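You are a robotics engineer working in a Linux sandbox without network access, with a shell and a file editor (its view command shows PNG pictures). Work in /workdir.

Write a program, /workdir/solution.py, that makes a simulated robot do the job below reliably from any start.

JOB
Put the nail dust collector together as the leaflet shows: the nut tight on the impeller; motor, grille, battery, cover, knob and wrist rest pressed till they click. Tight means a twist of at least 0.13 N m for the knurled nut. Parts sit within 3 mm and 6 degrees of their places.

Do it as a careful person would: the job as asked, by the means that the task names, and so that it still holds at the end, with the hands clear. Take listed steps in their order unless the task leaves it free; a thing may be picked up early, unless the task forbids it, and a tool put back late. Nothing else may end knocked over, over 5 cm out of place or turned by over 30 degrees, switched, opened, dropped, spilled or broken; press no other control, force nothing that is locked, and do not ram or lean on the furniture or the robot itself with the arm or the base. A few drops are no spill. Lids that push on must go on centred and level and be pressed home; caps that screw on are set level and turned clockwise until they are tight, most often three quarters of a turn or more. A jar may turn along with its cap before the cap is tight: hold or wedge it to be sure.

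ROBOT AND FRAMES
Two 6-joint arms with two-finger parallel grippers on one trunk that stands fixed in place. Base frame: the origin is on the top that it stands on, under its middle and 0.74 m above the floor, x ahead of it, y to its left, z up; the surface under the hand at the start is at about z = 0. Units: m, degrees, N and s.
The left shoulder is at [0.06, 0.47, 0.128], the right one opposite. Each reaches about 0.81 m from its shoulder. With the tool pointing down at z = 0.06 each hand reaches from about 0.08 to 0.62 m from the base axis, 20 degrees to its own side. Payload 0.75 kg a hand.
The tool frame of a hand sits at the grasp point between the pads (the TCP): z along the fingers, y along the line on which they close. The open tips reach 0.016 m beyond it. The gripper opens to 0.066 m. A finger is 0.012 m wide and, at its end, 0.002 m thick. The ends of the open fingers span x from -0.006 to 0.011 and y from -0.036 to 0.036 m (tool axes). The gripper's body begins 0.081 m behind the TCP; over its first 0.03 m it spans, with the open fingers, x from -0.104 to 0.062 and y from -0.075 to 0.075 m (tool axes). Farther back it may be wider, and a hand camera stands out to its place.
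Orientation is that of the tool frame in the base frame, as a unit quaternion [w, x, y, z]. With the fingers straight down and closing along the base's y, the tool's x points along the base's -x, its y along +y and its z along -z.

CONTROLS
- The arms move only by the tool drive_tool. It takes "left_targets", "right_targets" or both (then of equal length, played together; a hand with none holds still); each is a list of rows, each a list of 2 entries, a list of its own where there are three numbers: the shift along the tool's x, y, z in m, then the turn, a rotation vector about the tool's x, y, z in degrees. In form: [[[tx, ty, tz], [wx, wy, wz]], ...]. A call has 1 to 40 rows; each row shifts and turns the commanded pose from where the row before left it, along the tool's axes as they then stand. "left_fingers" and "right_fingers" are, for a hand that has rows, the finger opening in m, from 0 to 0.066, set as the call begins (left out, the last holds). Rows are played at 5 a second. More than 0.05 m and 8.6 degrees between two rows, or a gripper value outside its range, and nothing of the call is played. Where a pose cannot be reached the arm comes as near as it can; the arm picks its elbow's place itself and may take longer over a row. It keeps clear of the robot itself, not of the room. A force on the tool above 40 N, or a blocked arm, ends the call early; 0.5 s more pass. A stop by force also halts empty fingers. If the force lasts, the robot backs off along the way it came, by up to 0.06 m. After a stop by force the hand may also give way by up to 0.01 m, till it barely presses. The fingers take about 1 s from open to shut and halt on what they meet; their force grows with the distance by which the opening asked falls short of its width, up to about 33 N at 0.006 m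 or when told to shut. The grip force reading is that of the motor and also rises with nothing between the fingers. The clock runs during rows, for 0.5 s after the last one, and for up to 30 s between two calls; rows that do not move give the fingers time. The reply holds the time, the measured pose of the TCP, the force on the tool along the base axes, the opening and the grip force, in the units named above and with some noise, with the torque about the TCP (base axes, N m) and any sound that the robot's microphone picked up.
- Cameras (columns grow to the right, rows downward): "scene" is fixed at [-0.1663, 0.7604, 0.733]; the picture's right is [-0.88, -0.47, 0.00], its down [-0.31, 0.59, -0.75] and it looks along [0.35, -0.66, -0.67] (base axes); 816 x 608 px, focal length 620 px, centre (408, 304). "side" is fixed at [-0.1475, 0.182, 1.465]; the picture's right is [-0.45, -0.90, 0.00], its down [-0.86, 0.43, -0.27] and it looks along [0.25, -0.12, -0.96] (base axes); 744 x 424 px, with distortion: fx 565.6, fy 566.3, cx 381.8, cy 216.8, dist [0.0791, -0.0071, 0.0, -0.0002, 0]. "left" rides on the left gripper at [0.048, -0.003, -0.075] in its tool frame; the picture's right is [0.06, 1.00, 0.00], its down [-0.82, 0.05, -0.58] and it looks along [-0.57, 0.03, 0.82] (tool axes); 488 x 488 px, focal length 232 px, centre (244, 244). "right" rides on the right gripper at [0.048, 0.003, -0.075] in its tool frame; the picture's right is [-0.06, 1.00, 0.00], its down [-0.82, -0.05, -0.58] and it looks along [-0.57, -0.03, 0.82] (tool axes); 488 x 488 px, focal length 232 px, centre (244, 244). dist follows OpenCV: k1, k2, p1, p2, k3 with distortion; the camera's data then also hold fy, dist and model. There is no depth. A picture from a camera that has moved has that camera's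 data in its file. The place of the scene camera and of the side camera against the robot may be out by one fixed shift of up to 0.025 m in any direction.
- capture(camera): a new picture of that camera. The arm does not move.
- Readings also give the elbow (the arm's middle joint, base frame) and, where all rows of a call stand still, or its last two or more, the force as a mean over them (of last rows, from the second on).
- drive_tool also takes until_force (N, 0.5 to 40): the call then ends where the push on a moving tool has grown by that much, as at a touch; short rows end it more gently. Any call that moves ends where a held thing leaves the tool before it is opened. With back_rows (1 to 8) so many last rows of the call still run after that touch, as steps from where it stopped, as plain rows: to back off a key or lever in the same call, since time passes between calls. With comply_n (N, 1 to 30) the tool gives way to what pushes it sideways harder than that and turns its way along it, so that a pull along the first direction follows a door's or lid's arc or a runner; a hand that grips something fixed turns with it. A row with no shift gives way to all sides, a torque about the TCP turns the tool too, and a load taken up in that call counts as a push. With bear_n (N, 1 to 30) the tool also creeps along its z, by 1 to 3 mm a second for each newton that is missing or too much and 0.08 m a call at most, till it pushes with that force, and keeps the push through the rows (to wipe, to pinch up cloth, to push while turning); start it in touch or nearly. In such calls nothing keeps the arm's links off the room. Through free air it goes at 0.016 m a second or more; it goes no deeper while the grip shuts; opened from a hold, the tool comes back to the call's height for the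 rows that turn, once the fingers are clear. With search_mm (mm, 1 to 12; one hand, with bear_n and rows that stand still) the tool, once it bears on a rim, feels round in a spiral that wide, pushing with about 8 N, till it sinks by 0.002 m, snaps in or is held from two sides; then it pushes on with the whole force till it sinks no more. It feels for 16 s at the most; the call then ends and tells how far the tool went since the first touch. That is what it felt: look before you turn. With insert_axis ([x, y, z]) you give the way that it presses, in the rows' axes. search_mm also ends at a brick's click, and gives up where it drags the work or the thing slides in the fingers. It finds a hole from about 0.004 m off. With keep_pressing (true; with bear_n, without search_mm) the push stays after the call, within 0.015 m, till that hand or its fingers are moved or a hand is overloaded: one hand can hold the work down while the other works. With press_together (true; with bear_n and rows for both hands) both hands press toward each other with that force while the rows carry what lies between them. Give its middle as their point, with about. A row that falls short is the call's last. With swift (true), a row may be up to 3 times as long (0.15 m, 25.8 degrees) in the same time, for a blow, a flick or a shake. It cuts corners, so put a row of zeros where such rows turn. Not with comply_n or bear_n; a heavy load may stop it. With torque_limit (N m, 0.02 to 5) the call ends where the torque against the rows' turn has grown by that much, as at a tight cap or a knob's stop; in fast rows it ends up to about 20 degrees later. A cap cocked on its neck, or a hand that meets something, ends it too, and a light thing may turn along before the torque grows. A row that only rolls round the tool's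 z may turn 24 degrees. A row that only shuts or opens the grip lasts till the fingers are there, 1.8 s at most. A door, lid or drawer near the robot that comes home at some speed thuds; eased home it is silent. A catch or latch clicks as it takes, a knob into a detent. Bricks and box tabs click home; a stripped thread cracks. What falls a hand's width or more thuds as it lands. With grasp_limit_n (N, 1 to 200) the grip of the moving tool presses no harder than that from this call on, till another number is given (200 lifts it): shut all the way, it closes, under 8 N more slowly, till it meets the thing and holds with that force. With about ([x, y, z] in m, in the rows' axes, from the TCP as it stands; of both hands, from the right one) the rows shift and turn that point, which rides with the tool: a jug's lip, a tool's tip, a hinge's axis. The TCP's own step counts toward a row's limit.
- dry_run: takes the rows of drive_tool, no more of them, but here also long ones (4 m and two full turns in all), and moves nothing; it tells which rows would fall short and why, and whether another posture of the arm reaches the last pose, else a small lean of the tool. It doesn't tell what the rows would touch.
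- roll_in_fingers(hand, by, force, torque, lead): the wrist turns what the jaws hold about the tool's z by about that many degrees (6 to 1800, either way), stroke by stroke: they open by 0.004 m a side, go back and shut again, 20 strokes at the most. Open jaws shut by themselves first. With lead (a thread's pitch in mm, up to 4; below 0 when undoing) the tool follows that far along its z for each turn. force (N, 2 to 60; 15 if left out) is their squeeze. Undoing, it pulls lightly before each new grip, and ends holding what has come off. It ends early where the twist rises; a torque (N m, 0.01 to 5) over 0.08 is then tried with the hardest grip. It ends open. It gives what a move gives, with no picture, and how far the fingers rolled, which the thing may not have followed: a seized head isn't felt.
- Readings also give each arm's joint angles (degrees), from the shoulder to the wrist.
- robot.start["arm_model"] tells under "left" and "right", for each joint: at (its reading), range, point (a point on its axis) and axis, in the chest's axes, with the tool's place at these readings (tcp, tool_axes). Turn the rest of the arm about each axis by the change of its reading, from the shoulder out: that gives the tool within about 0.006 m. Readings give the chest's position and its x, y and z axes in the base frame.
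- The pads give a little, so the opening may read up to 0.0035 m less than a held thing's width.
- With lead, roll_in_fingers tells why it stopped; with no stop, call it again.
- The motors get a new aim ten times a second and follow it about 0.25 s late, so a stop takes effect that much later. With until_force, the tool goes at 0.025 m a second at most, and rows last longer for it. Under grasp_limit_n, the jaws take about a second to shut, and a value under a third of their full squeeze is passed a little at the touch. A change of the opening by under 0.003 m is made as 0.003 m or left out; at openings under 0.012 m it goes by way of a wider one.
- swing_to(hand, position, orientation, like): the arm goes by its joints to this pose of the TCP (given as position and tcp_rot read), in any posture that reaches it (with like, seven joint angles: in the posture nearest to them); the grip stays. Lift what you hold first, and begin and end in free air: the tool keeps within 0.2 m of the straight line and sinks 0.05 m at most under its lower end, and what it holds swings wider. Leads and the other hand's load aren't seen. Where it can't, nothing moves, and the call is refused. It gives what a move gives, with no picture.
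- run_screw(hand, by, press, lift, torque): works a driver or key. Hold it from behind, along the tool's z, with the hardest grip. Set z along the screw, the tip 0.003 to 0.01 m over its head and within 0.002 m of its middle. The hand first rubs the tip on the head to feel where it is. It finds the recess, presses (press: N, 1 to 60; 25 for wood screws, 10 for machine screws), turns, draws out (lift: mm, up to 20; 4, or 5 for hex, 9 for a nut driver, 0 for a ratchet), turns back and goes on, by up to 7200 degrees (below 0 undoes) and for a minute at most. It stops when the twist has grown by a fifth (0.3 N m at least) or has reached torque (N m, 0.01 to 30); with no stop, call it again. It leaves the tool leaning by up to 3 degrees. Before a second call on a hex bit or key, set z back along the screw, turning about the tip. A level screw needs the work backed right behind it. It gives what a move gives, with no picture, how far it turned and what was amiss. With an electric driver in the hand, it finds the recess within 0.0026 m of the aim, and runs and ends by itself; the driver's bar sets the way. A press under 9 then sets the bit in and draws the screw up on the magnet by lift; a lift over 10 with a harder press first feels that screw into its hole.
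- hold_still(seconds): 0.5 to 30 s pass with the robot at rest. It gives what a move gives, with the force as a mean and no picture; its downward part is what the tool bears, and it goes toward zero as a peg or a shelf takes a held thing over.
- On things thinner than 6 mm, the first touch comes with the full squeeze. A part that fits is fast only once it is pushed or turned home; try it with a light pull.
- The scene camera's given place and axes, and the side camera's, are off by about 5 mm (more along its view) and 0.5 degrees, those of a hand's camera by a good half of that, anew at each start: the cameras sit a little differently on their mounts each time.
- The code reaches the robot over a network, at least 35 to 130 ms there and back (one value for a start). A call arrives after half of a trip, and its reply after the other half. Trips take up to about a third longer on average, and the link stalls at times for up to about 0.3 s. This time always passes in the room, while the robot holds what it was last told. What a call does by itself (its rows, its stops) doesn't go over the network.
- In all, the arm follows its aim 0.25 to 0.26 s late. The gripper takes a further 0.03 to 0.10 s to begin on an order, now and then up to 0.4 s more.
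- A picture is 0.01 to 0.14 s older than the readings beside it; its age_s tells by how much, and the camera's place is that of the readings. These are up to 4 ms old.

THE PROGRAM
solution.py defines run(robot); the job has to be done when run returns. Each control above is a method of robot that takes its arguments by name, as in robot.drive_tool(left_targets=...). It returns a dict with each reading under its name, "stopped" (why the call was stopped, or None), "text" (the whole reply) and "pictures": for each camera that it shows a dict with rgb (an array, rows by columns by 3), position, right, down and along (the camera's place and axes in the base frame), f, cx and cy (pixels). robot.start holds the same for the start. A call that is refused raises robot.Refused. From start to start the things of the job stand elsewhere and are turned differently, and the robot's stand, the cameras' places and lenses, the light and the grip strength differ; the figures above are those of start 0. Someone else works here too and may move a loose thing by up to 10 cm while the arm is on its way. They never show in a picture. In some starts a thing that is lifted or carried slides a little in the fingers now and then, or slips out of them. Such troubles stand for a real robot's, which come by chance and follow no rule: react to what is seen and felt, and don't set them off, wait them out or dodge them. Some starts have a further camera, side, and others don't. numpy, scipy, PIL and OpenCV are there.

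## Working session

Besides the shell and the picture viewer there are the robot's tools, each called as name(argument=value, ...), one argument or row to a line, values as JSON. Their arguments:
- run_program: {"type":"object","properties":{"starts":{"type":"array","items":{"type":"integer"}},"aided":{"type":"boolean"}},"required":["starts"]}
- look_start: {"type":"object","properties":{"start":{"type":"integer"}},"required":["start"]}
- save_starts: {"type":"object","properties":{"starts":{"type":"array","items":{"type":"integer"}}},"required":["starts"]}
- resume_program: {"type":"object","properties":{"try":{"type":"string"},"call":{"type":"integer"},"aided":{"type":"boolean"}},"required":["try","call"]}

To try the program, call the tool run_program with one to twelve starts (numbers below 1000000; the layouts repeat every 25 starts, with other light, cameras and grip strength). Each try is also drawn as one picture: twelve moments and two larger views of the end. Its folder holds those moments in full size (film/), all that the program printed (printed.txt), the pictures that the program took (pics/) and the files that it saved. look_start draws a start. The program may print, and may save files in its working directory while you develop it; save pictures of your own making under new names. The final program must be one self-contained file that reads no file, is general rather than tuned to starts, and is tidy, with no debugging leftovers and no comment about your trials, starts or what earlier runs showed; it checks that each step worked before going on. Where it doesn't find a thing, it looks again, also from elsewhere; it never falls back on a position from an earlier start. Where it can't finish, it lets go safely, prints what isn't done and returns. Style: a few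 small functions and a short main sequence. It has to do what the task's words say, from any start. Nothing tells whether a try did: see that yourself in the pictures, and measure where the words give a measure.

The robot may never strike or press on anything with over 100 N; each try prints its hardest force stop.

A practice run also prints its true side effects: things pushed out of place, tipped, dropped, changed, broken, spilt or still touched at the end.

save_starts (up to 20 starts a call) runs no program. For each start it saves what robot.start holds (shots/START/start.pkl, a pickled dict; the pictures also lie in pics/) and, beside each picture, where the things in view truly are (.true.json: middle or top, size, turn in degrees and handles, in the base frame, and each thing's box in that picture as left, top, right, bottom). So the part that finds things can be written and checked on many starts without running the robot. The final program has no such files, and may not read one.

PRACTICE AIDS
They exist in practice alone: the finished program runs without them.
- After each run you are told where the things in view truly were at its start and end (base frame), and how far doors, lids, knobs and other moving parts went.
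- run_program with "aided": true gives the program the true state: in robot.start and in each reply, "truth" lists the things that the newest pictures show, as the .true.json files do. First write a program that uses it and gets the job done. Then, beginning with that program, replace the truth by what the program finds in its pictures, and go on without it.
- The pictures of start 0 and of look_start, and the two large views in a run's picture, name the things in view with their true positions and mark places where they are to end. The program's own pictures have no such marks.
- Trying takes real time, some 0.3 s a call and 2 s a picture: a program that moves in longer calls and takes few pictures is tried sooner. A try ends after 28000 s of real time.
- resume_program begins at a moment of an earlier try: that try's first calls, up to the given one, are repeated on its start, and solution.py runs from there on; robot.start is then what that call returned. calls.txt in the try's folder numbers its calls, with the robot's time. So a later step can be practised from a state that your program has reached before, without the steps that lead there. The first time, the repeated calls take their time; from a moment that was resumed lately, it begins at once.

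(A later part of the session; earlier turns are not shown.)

```bash
cd /workdir && cat src/a_geo.py src/b_parts.py src/c_arm.py
```

```text
"""Puts the nail dust collector together with two arms and their hand cameras.

Lengths are in mm, poses are 4x4 matrices in the base frame, joint angles are in radians.
"""
import itertools
from collections import namedtuple
from contextlib import suppress
from dataclasses import dataclass
from functools import lru_cache

import cv2
import numpy as np
from numpy.linalg import inv, norm
from scipy.optimize import least_squares
from scipy.spatial.transform import Rotation

X, Y, Z = np.eye(3)
DEG = np.pi / 180
DOWN = np.diag([-1.0, 1.0, -1.0, 1.0])


# ---------------------------------------------------------------- geometry

def pose(position=(0, 0, 0), rotation=np.eye(3)):
    matrix = np.eye(4)
    matrix[:3, :3], matrix[:3, 3] = rotation, position
    return matrix


def twist(vector):
    """The pose made of a shift and a rotation vector."""
    return pose(vector[:3], cv2.Rodrigues(np.array(vector[3:], float))[0])


def untwist(matrix):
    return np.r_[matrix[:3, 3], Rotation.from_matrix(matrix[:3, :3]).as_rotvec()]


def turn(axis, degrees):
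    return twist(np.r_[0, 0, 0, axis * degrees * DEG])


def at(x=0.0, y=0.0, z=0.0, yaw=0.0):
    return pose((x, y, z)) @ turn(Z, yaw)


def apply(matrix, points):
    return points @ matrix[:3, :3].T + matrix[:3, 3]


def heading(vector):
    return np.arctan2(vector[1], vector[0]) / DEG


def gap(start, goal):
    """The shift and the turn from one pose to another, along the base axes."""
    return np.r_[goal[:3, 3] - start[:3, 3], untwist(goal @ inv(start))[3:]]


def spread(shift, degrees):
    """Six standard deviations from those of the shift and of the turn."""
    return np.r_[np.ones(3) * shift, np.ones(3) * degrees * DEG]


def box(a, b, z0, z1, r=0.0, x=0.0, y=0.0, soft=0.0):
    """An upright prism with the half sides a and b, the corner radius r and rims of the radius soft."""
    return x, y, a, b, r, z0, z1, soft


def disc(r, z0, z1, x=0.0, y=0.0):
    return box(r, r, z0, z1, r, x, y)


def distance(prism, points):
    def corner(u, v, r):
        return np.hypot(np.maximum(u + r, 0), np.maximum(v + r, 0)) + np.minimum(np.maximum(u, v) + r, 0) - r

    x, y, a, b, r, z0, z1, soft = prism
    side = corner(np.abs(points[..., 0] - x) - a, np.abs(points[..., 1] - y) - b, r)
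    return corner(side, np.maximum(z0 - points[..., 2], points[..., 2] - z1), soft)


def line(start, end, count):
    """Edge samples along a line: rows of a point and a direction."""
    start, end = np.array(start, float), np.array(end, float)
    points = start + np.outer((np.arange(count) + 0.5) / count, end - start)
    return np.c_[points, np.tile((end - start) / norm(end - start), (count, 1))]


def rim(prism, z, step):
    """Edge samples round a prism at the height z."""
    x, y, a, b, r = prism[:5]
    corners = np.array([(a - r, b - r, 0), (r - a, b - r, 0), (r - a, r - b, 0), (a - r, r - b, 0)]) + (x, y, z)
    samples = []
    for k, (corner, following) in enumerate(zip(corners, np.roll(corners, -1, 0))):
        count = round(r * np.pi / 2 / step)
        angle = (k + (np.arange(count) + 0.5) / max(count, 1)) * np.pi / 2
        out = np.c_[np.cos(angle), np.sin(angle), 0 * angle]
        samples.append(np.c_[corner + r * out, np.cross(Z, out)])
        out = r * turn(Z, 90 * k + 90)[:3, 0]
        if norm(following - corner) > 1:
            samples.append(line(corner + out, following + out, max(1, int(norm(following - corner) / step))))
    return np.vstack(samples)


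def moved(matrix, samples):
    return np.c_[apply(matrix, samples[:, :3]), samples[:, 3:] @ matrix[:3, :3].T]


class Shape:
    """Prisms less hollows, with the edges and the round walls that show in a picture.

    Each wall is a disc and the frame that it stands in. Blanks are parts of another colour.
    """

    def __init__(self, solids, edges, hollows=(), walls=(), blanks=()):
        self.solids, self.edges, self.hollows, self.walls, self.blanks = solids, np.vstack(edges), hollows, walls, blanks
        self.radius = max(np.hypot(abs(x) + a - r, abs(y) + b - r) + r for x, y, a, b, r, *_ in solids)

    def distance(self, points):
        result = np.min([distance(solid, points) for solid in self.solids], 0)
        for hollow in self.hollows:
            result = np.maximum(result, -distance(hollow, points))
        return result

    def outline(self, eye):
        """The edges and, as seen from the eye, the flanks of the round walls."""
        samples = [self.edges]
        for (x, y, r, _, _, z0, z1, _), frame in self.walls:
            towards = apply(inv(frame), eye)[:2] - (x, y)
            half = np.arccos(min(1, r / norm(towards))) / DEG
            for angle in heading(towards) + np.array([half, -half]):
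                foot = (x, y, 0) + r * turn(Z, angle)[:3, 0]
                samples.append(moved(frame, line(foot + z0 * Z, foot + z1 * Z, int(np.clip((z1 - z0) / 2, 2, 30)))))
        return np.vstack(samples)


# ---------------------------------------------------------------- the kit

WELL, BAY, SHAFT, PEGS = (-20.1, 30.05), (-2.1, -71.2), (-69.0, -71.0), (71.0, 0.0)


def housing_shape():
    body, bay = box(95, 105, 3, 69, 7.5), box(35.7, 19.7, 40, 99, 0, *BAY)
    recess, tray = box(67.2, 67.2, 61, 99, 0, *WELL), box(63.2, 63.2, 46.2, 99, 0, *WELL)
    well, seat = disc(57.9, 12, 99, *WELL), box(16.8, 16.8, 5, 99, 0, *WELL)
    pins = [disc(3, 69, 80, *SHAFT), disc(4, 69, 81, PEGS[0], -60), disc(4, 69, 81, PEGS[0], 60)]
    edges = [rim(body, 69, 7), rim(body, 3, 14), rim(recess, 69, 9), rim(bay, 69, 7),
             rim(well, 46.2, 10), rim(well, 12, 10), rim(seat, 11.5, 6)]
    edges += [rim(box(3, 3, 0, 0, 0, WELL[0], WELL[1] + y), 5, 6) for y in (-8, 8)]
    return Shape([body, *pins], edges, [recess, tray, well, seat, bay])


def leaflet_shape(lean=153):
    steps = [box(95 - k * lean / 16, 210, 0, 33 * k + 33, 0, 95 + k * lean / 16, 0) for k in range(8)]
    corners = [(0, -210, 0), (0, 210, 0), (lean, 210, 265), (lean, -210, 265)]
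    return Shape(steps, [line(corners[k - 1], corners[k], 25) for k in range(4)])


def motor_shape(a=16, t=5):
    plate, can, lid, shaft = box(a, a, 0, t), disc(14.8, t, 16.4), disc(14, 16.4, 17.8), disc(3, 17.8, 39.4)
    edges = [rim(plate, 0, 3), rim(plate, t, 3), rim(can, t, 4), rim(can, 16.4, 3), rim(lid, 17.8, 3), rim(shaft, 17.8, 2.4),
             rim(disc(2.2, 0, 0), 39.4, 2), *(line((x, y, 0), (x, y, t), 2) for x in (a, -a) for y in (a, -a))]
    return Shape([plate, can, lid, shaft], edges, walls=[(can, at()), (shaft, at())])


def impeller_shape(r=51.65, t=2, hub=11.7, hole=3.25):
    plate, boss = disc(r, 0, t), disc(hub, t, 12)
    return Shape([plate, boss], [rim(plate, t, 5), rim(boss, 12, 2.5), rim(disc(hole, 0, 12), 12, 1.5)])


def nut_shape(top=11.38, r=11.75, hole=3.25):
    return Shape([disc(top, 0, 9)], [rim(disc(top, 0, 9), 9, 2), rim(disc(hole, 0, 9), 9, 1.5), rim(disc(r, 0, 9), 0, 3)])


def filter_shape(a=62.5, t=13, inner=57.35, bar=3.95, r=8.6):
    frame, knob = box(a, a, 0, t), disc(r, t, 26)
    panes = [box((inner - bar) / 2, inner, -1, t + 0.1, 0, side * (inner + bar) / 2) for side in (1, -1)]
    return Shape([frame, knob], [rim(frame, t, 5), rim(frame, 0, 9), rim(knob, 26, 2.5), *(rim(p, t, 7) for p in panes)],
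                 blanks=panes)


def grille_shape(a=66.5, t=5, inner=59.7, r=16.45):
    frame, knob = box(a, a, 0, t), disc(r, t, 17)
    return Shape([frame, knob], [rim(frame, t, 5), rim(frame, 0, 9), rim(box(inner, inner, 0, t), t, 7), rim(knob, 17, 3)])


def block_shape(a, b, h, r):
    body = box(a, b, 0, h, r)
    return Shape([body], [rim(body, h, 3), rim(body, 0, 4)])


def knob_shape(top=11.1, r=11.8, h=14.8):
    return Shape([disc(top, 0, h)], [rim(disc(top, 0, h), h, 2), rim(disc(r, 0, h), 0, 3)], walls=[(disc(r, 1, h - 3), at())])


def rest_shape(a=92, b=19, h=13, r=8):
    """A cushion: all of its edges are rounded, so that only their flanks show."""
    walls = [(disc(r, r - w, w - r, i * (u - r), j * (v - r)), at(z=h) @ frame) for i in (1, -1) for j in (1, -1)
             for u, v, w, frame in ((a, b, h, at()), (h, b, a, turn(Y, 90)), (a, h, b, turn(X, 90)))]
    core = [rim(box(a - r - 1, b - r - 1, 0, 0), z, 8) for z in (1.5, 2 * h - 1.5)]
    return Shape([box(a, b, 0, 2 * h, r, soft=r)], core, walls=walls)


@dataclass
class Lie:
    """One way in which a thing can lie on the table."""
    levels: tuple  # two heights between which its plan stays the same
    period: float  # the turn after which it looks the same, 0 if it is round
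    poses: tuple = (at(),)  # the poses that it may have then, the usual one first


@dataclass
class Thing:
    """Something on the table, with all that is needed to find it, hold it and fit it."""
    name: str
    shape: Shape
    colour: tuple  # ranges of red over green, blue over green and brightness, in logs against the table
    lies: list
    width: float = 0.0  # between the fingers
    grip: float = 0.0  # height of the fingertips over its foot
    seat: np.ndarray = None  # its pose in the housing
    entry: float = 0.0  # how far over its seat it meets its guide
    sunk: float = 0.0  # how far over its seat its foot stays at most when it is lowered into that
    clicks: bool = True
    round: bool = True  # the fingers may take it from any side
    place: np.ndarray = None  # its pose as last seen

    def footing(self):
        """How it lies, and the frame that it lies on."""
        ways = [(lie, body) for lie in self.lies for body in lie.poses]
        lie, body = max(ways, key=lambda way: way[1][2, :3] @ self.place[2, :3])
        return lie, self.place @ inv(body)

    def aloft(self):
        """Whether it lies on something other than the table."""
        return self.footing()[1][2, 3] > 6

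    def sits(self, place, goal):
        """Whether, at this place, all of its foot is down in the guide that leads to the goal."""
        way = inv(goal) @ place
        return norm(way[:2, 3]) < 3 and apply(way, self.shape.edges[:, :3] * (1, 1, 0))[:, 2].max() < self.sunk


ANY = (-9, 9)
WHITE, METAL = ((0.11, 0.36), (-0.03, 0.2), (-0.9, 9)), ((0.09, 0.36), (-0.01, 0.3), ANY)
GREY, MINT = ((0.06, 0.36), (0.04, 0.3), (-9, 0.1)), ((-0.1, 0.12), (-0.05, 0.16), (0.1, 9))
ORANGE, BRASS = ((0.6, 9), (-9, -0.2), ANY), ((0.1, 0.62), (-9, -0.1), ANY)
BLUE, GREEN, PINK = ((-9, 0.05), (0.22, 9), ANY), ((-9, -0.11), (-9, 0.05), ANY), ((0.38, 9), (-0.05, 0.45), ANY)


def kit():
    on_its_shaft = [at(-9, 0, 21.4) @ turn(Y, 119.2) @ turn(Z, roll) for roll in (0, 11, -11, 22, -22)]
    on_its_side = Lie((15, 15), 360, (at(-12, 0, 16.4) @ turn(Y, 94.4), *on_its_shaft))
    return [
        Thing("housing", housing_shape(), WHITE, [Lie((5, 67), 360)]),
        Thing("leaflet", leaflet_shape(), WHITE, [Lie((0, 1), 360)]),
        Thing("motor", motor_shape(), METAL, [on_its_side, Lie((2, 7), 90)], 29, 9, at(*WELL, 6), 6, 3.5),
        Thing("impeller", impeller_shape(), ORANGE, [Lie((0, 3), 0)], 23.4, 4.5, at(*WELL, 24), 22, 18, clicks=False),
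        Thing("nut", nut_shape(), BRASS, [Lie((2, 8), 0)], 24, 2, at(*WELL, 36), 10, 10, clicks=False),
        Thing("filter", filter_shape(), BLUE, [Lie((12, 12), 180)], 17.2, 15.5, at(*WELL, 49), 15, 6, clicks=False),
        Thing("grille", grille_shape(), GREY, [Lie((2, 5), 90)], 32.9, 7.5, at(*WELL, 64), 5, 3.5),
        Thing("battery", block_shape(34.8, 18.6, 42, 1), GREEN, [Lie((4, 40), 180)], 38, 32.5, at(*BAY, 40), 29, 20, round=False),
        Thing("cover", block_shape(38.5, 22.5, 16, 3), MINT, [Lie((15, 15), 180)], 45, 4, at(*BAY, 70), 12, 8, round=False),
        Thing("knob", knob_shape(), METAL, [Lie((3, 14), 0)], 24, 4, at(*SHAFT, 70), 11, 7),
        Thing("rest", rest_shape(), PINK, [Lie((6, 20), 180)], 38, 6, at(*PEGS, 70, 90), 11, 6, round=False),
    ]


def fixture_shape():
    """The robot's own post and the feet of its arms, with the room that it keeps round its shoulders."""
    pole = [disc(22, z, z + 25, -0.33 * (z - 88)) for z in range(100, 500, 25)]
    feet = [prism for y in (470, -470) for prism in (disc(106, 0, 25, 60, y), box(80, 70, 0, 60, 0, -60, y),
                                                     disc(70, 0, 70, 60, y), disc(92, 70, 170, 60, y))]
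    return Shape([disc(50, 0, 60), disc(33, 0, 105), *pole, *feet], [np.zeros((0, 6))])


# ---------------------------------------------------------------- arms

JOINTS = [0, 1, 3, 4, 5, 6]
BAND = np.array([0.28, 0.45, 0.3, 0.15, 0.18, 0.15]) * DEG
STIFFNESS = np.array([1.0, 3.6, 3.8, 0.5, 1.2, 0.17]) * 1000 / DEG
RUN_UP = np.array([0.9, -1.8, -1.6, 1.4, 1.4, 1.4]) * DEG
GRAIN = spread(0.1, 0.01)
STILL = [[0, 0, 0], [0, 0, 0]]
OPEN, TIPS = 66.0, 15.5


class Failure(Exception):
    """A step that did not work."""


class GiveUp(Exception):
    """Something that another try would not mend."""


def camera_pose(picture):
    axes = Rotation.from_matrix(np.c_[picture["right"], picture["down"], picture["along"]])
    return pose(np.array(picture["position"]) * 1000, axes.as_matrix())


class Arm:
    """One arm. A joint truly stands at its reading plus an offset, and trails its aim by
    a bias and by the dead band of its friction; both are allowed for in every move."""

    def __init__(self, robot, side):
        self.robot, self.side, self.heard = robot, side, ""
        model, chest = robot.start["arm_model"][side], np.array(robot.start["chest position"])
        self.q0 = np.radians(model["at"])[JOINTS]
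        self.limits = np.radians(model["range"])[JOINTS]
        self.pivots = (np.array(model["point"])[JOINTS] + chest) * 1000
        self.axes = np.array([axis / norm(axis) for axis in np.array(model["axis"])[JOINTS]])
        rotation = Rotation.from_matrix(np.transpose(model["tool_axes"])).as_matrix()
        self.tool0 = pose((model["tcp"] + chest) * 1000, rotation)
        self.clockwise = np.sign(self.tool0[:3, 2] @ self.axes[5])
        self.mount = inv(self.tool0) @ camera_pose(robot.start["pictures"][side])
        self.offset, self.bias = np.zeros(6), np.zeros(6)
        self.hue = self.load = self.grip = None
        self.read(robot.start)
        self.aim, self.excess = self.q.copy(), np.eye(4)

    @property
    def tool(self):
        return self.forward(self.q + self.offset)

    def chain(self, q):
        """The tool's pose at these joint angles, and its Jacobian."""
        link, axes, pivots = np.eye(4), [], []
        for axis, pivot, angle in zip(self.axes, self.pivots, q - self.q0):
            axes.append(link[:3, :3] @ axis)
            pivots.append(apply(link, pivot))
            rotation = cv2.Rodrigues(axis * angle)[0]
            link = link @ pose(pivot - rotation @ pivot, rotation)
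        tool = link @ self.tool0
        return tool, np.c_[np.cross(axes, tool[:3, 3] - np.array(pivots)), axes].T

    def forward(self, q):
        return self.chain(q)[0]

    def inverse(self, goal, q):
        """The joint angles near q that put the tool at the goal, or None."""
        for _ in range(30):
            tool, jacobian = self.chain(q)
            error = gap(tool, goal)
            if np.abs(error / spread(0.003, 0.001)).max() < 1:
                return q
            step = np.linalg.solve(jacobian.T @ jacobian + 1e-5 * np.eye(6), jacobian.T @ error)
            q = q + step * min(1, 0.5 / np.abs(step).max())
        return None

    def bearing(self, point):
        return heading(point[:2] - self.pivots[0, :2])

    def posture(self, goal):
        """Joint readings that reach the goal well within the arm's limits, or None."""
        wrist = apply(goal, -200 * Z)
        if not 170 < norm(wrist - self.pivots[1]) < 598:
            return None
        q = np.radians([0.0, 0, 80, 0, 90, 0])
        q[0] = (self.bearing(wrist) - self.bearing(self.forward(q)[:3, 3])) * DEG * self.axes[0, 2]
        tool, jacobian = self.chain(q)
        q[5] = gap(tool, goal)[3:] @ jacobian[3:, 5]
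        q = self.inverse(goal, q)
        if q is None:
            return None
        q = (q - self.offset + np.pi) % (2 * np.pi) - np.pi
        inside = (q > self.limits[:, 0] + 4 * DEG).all() and (q < self.limits[:, 1] - 4 * DEG).all()
        return q if inside and abs(q[3]) < 100 * DEG and q[4] > 12 * DEG else None

    def read(self, reply):
        w, x, y, z = reply[self.side + "_tcp_rot"]
        tool = pose(np.array(reply[self.side + "_position"]) * 1000, Rotation.from_quat([x, y, z, w]).as_matrix())
        angles = np.radians(reply[self.side + "_joint angles"])[JOINTS]
        q = self.inverse(tool, angles)
        self.q = angles if q is None else q
        self.opening = reply[self.side + "_width"] * 1000
        self.squeeze, self.force = reply[self.side + "_grip_force"], reply[self.side + "_ft_force"]
        self.torque = reply[self.side + "_wrist_torque"][2]
        self.heard += reply.get("heard") or ""
        self.reply = reply  #dev

    def drive(self, rows, opening=None, squeeze=200, pushing=False, **options):
        """Plays rows and tells whether they ran to their end. Unless they push or feel for something, they have to."""
        feeling = pushing or bool(options)
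        options[self.side + "_targets"] = rows
        if opening is not None:
            options.update({self.side + "_fingers": float(np.clip(opening, 0, OPEN)) / 1000, "grasp_limit_n": squeeze})
        reply = self.robot.drive_tool(**options)
        self.read(reply)
        if not reply["stopped"] and "out of reach" not in reply["text"]:
            return True
        self.aim = self.q.copy()
        if feeling:
            return False
        if self.load and "left the tool" in (reply["stopped"] or ""):
            self.lose()
        raise Failure(f"the {self.side} arm was held up")

    def lose(self):
        self.load.place = self.load = None
        raise Failure("it slipped out of the fingers")

    def play(self, aims, rest=1, **options):
        """Leads the commanded pose through these joint aims. The robot rounds each row; the next makes up for it."""
        rows = []
        for aim in aims:
            step = gap(self.forward(self.aim), self.forward(aim))
            parts = 1 + int(max(norm(step[:3]) / 45, norm(step[3:]) / DEG / 8.3))
            for q in np.linspace(self.aim, aim, parts + 1)[1:]:
                wanted = inv(self.forward(self.aim) @ self.excess) @ self.forward(q)
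                step = np.round(untwist(wanted) / GRAIN) * GRAIN
                rows.append((step / spread(1000, 1)).round(4).reshape(2, 3).tolist())
                self.aim, self.excess = q, inv(wanted) @ twist(step)
        rows += [STILL] * rest
        return all(self.drive(rows[k:k + 40], **options) for k in range(0, len(rows), 40))

    def follow(self, path, learn=1.0, **options):
        """Takes the joints through these readings and learns so much of their bias from it."""
        aims, aim, last, way = [], self.q + self.bias, self.q, np.zeros(6)
        for q in path:
            moving = np.abs(q - last) > 0.01 * DEG
            way = np.where(moving, np.sign(q - last), way)
            aim = np.where(moving, q + self.bias + way * BAND, aim)
            last = np.where(moving, q, last)
            aims.append(aim)
        swept = np.ptp([self.q, *path], axis=0) > 2.5 * BAND
        if not self.play(aims, **options):
            return False
        miss = path[-1] - self.q
        bias = self.bias + learn * miss * (swept | (np.abs(miss) > 2 * BAND))
        self.bias = np.clip(bias, -1.2 * DEG, 1.2 * DEG)
        self.aim = self.aim + self.bias - bias
        return True

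    def trace(self, tools, **options):
        """Takes the tool through these poses."""
        q, path = self.q + self.offset, []
        for tool in tools:
            q = self.inverse(tool, q)
            if q is None:
                raise Failure(f"it is out of the {self.side} arm's reach")
            path.append(q - self.offset)
        return self.follow(path, **options)

    def ramp(self, start, end, stride=32):
        """Joint readings from start to end, one a row, eased in and out."""
        poses = [self.forward(q) for q in np.linspace(start, end, 9)]
        steps = np.array([gap(a, b) for a, b in zip(poses, poses[1:])])
        rows = 8 * max(norm(steps[:, :3], axis=1).max() / stride, norm(steps[:, 3:], axis=1).max() / DEG / 7)
        speed = np.r_[0.3, 0.7, np.ones(int(rows)), 0.6, 0.3, 0.1] if rows > 1 else np.array([0.7, 0.3])
        return [start + share * (end - start) for share in np.cumsum(speed) / speed.sum()]

    def straight(self, goal, stride=12, **options):
        """Moves the tool along a straight line."""
        start, step = self.tool, gap(self.tool, goal)
        speed = np.r_[0.5, np.ones(int(max(norm(step[:3]) / stride, norm(step[3:]) / DEG / 4))), 0.6, 0.35, 0.2, 0.1]
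        self.trace([pose(start[:3, 3] + share * step[:3], (twist(share * step) @ start)[:3, :3])
                    for share in np.cumsum(speed) / speed.sum()], **options)

    def levers(self, grip):
        """The Jacobian of the frame at grip in the tool."""
        tool, jacobian = self.chain(self.q + self.offset)
        jacobian[:3] += np.cross(jacobian[3:].T, tool[:3, :3] @ grip[:3, 3]).T
        return jacobian

    def settle(self, goal, near, grip=np.eye(4), over=0.0):
        """Brings the frame at grip so high over the goal that the shoulder alone would lower it there.

        Gives the number of steps that it took.
        """
        for steps in range(12):
            jacobian = self.levers(grip)
            swing = jacobian[:, 1] / jacobian[2, 1]
            error = gap(self.tool @ grip, goal) + over * swing
            rest = error - error[2] * swing
            if norm(error[:3]) > 12 or norm(error[3:]) > 4 * DEG:
                self.straight(at(z=over) @ goal @ inv(grip))
            elif norm(rest[:2]) > 2 + near or abs(error[2]) > 1.5 + near or norm(rest[3:5]) > (0.6 + near / 2) * DEG:
                self.nudge(np.linalg.solve(jacobian, error))
            elif norm(rest[:2]) > near or abs(rest[5]) > 0.7 * near * DEG:
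                step = np.linalg.solve(jacobian[[0, 1, 5], 3:], rest[[0, 1, 5]])
                self.shake(np.r_[0, 0, 0, step * (np.abs(step) > 0.17 * near * DEG)])
            else:
                break
        return steps

    def shake(self, step):
        """A finer step still: the joints swing to and fro and come to rest in the middle of their dead band."""
        goal, moving = self.q + step, step != 0
        self.play([goal + self.bias + swing * DEG * moving for swing in (1.3, -1.1, 0.9, -0.7, 0.5, -0.3, 0)])
        self.bias = self.bias + 0.4 * moving * (goal - self.q)

    def dip(self, depth):
        """Lowers the tool by the shoulder alone, so that no other joint slips."""
        step = np.eye(6)[1] * depth / -self.levers(np.eye(4))[2, 1]
        self.follow([self.q + share * step for share in (0.3, 0.6, 0.85, 1)], 0)

    def nudge(self, step):
        """A step so small that the joints would stick: they take a run-up from above."""
        self.follow([self.q + step + share * RUN_UP * (step != 0) for share in (1, 0.75, 0.5, 0.3, 0.15, 0.05, 0)], 0.6)

    def sink_to(self, height):
        """Shifts the shoulder's aim on till the fingertips are at this height."""
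        for _ in range(4):
            miss = apply(self.tool, TIPS * Z)[2] - height
            if abs(miss) > 1.2 and self.force[2] < 8:
                step = np.eye(6)[1] * miss / -self.levers(at(z=TIPS))[2, 1]
                self.play([self.aim + step / 2, self.aim + step])

    def lead(self, force):
        """How far each aim has to lead its joint for the fingertips to push with this force."""
        return force @ self.levers(at(z=TIPS))[:3] / STIFFNESS

    def push(self, force):
        """Adds this force to its push and eases off again."""
        shares = 0.3, 0.55, 0.75, 0.9, 1, 1, 1, 0.6, 0.2, 0
        self.play(self.aim + np.outer(shares, self.lead(force)), pushing=True)

    def feel_round(self, force):
        """Bears down and searches for a way in; a stop on force then takes the push off."""
        way = self.tool[:3, :3].T @ (at(yaw=self.bearing(self.tool[:3, 3])) @ turn(Y, 10))[:3, :3] @ -Z
        if self.drive([STILL] * 15, bear_n=force, insert_axis=way.tolist(), search_mm=2.5):
            self.drive([[(way * 0.004).tolist(), [0, 0, 0]]] * 10, until_force=0.5)

    def rolled(self, aim, degrees):
        """The aim with the hand rolled to this angle, clockwise."""
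        return np.r_[aim[:5], self.clockwise * degrees * DEG]

    def fingers(self, opening, squeeze=200):
        self.drive([STILL] * (3 if abs(opening - self.opening) < 16 else 6), opening, squeeze)

    def look(self):
        reply = self.robot.capture(camera=self.side)
        self.heard += reply.get("heard") or ""
        return View(self, reply["pictures"][self.side])
```

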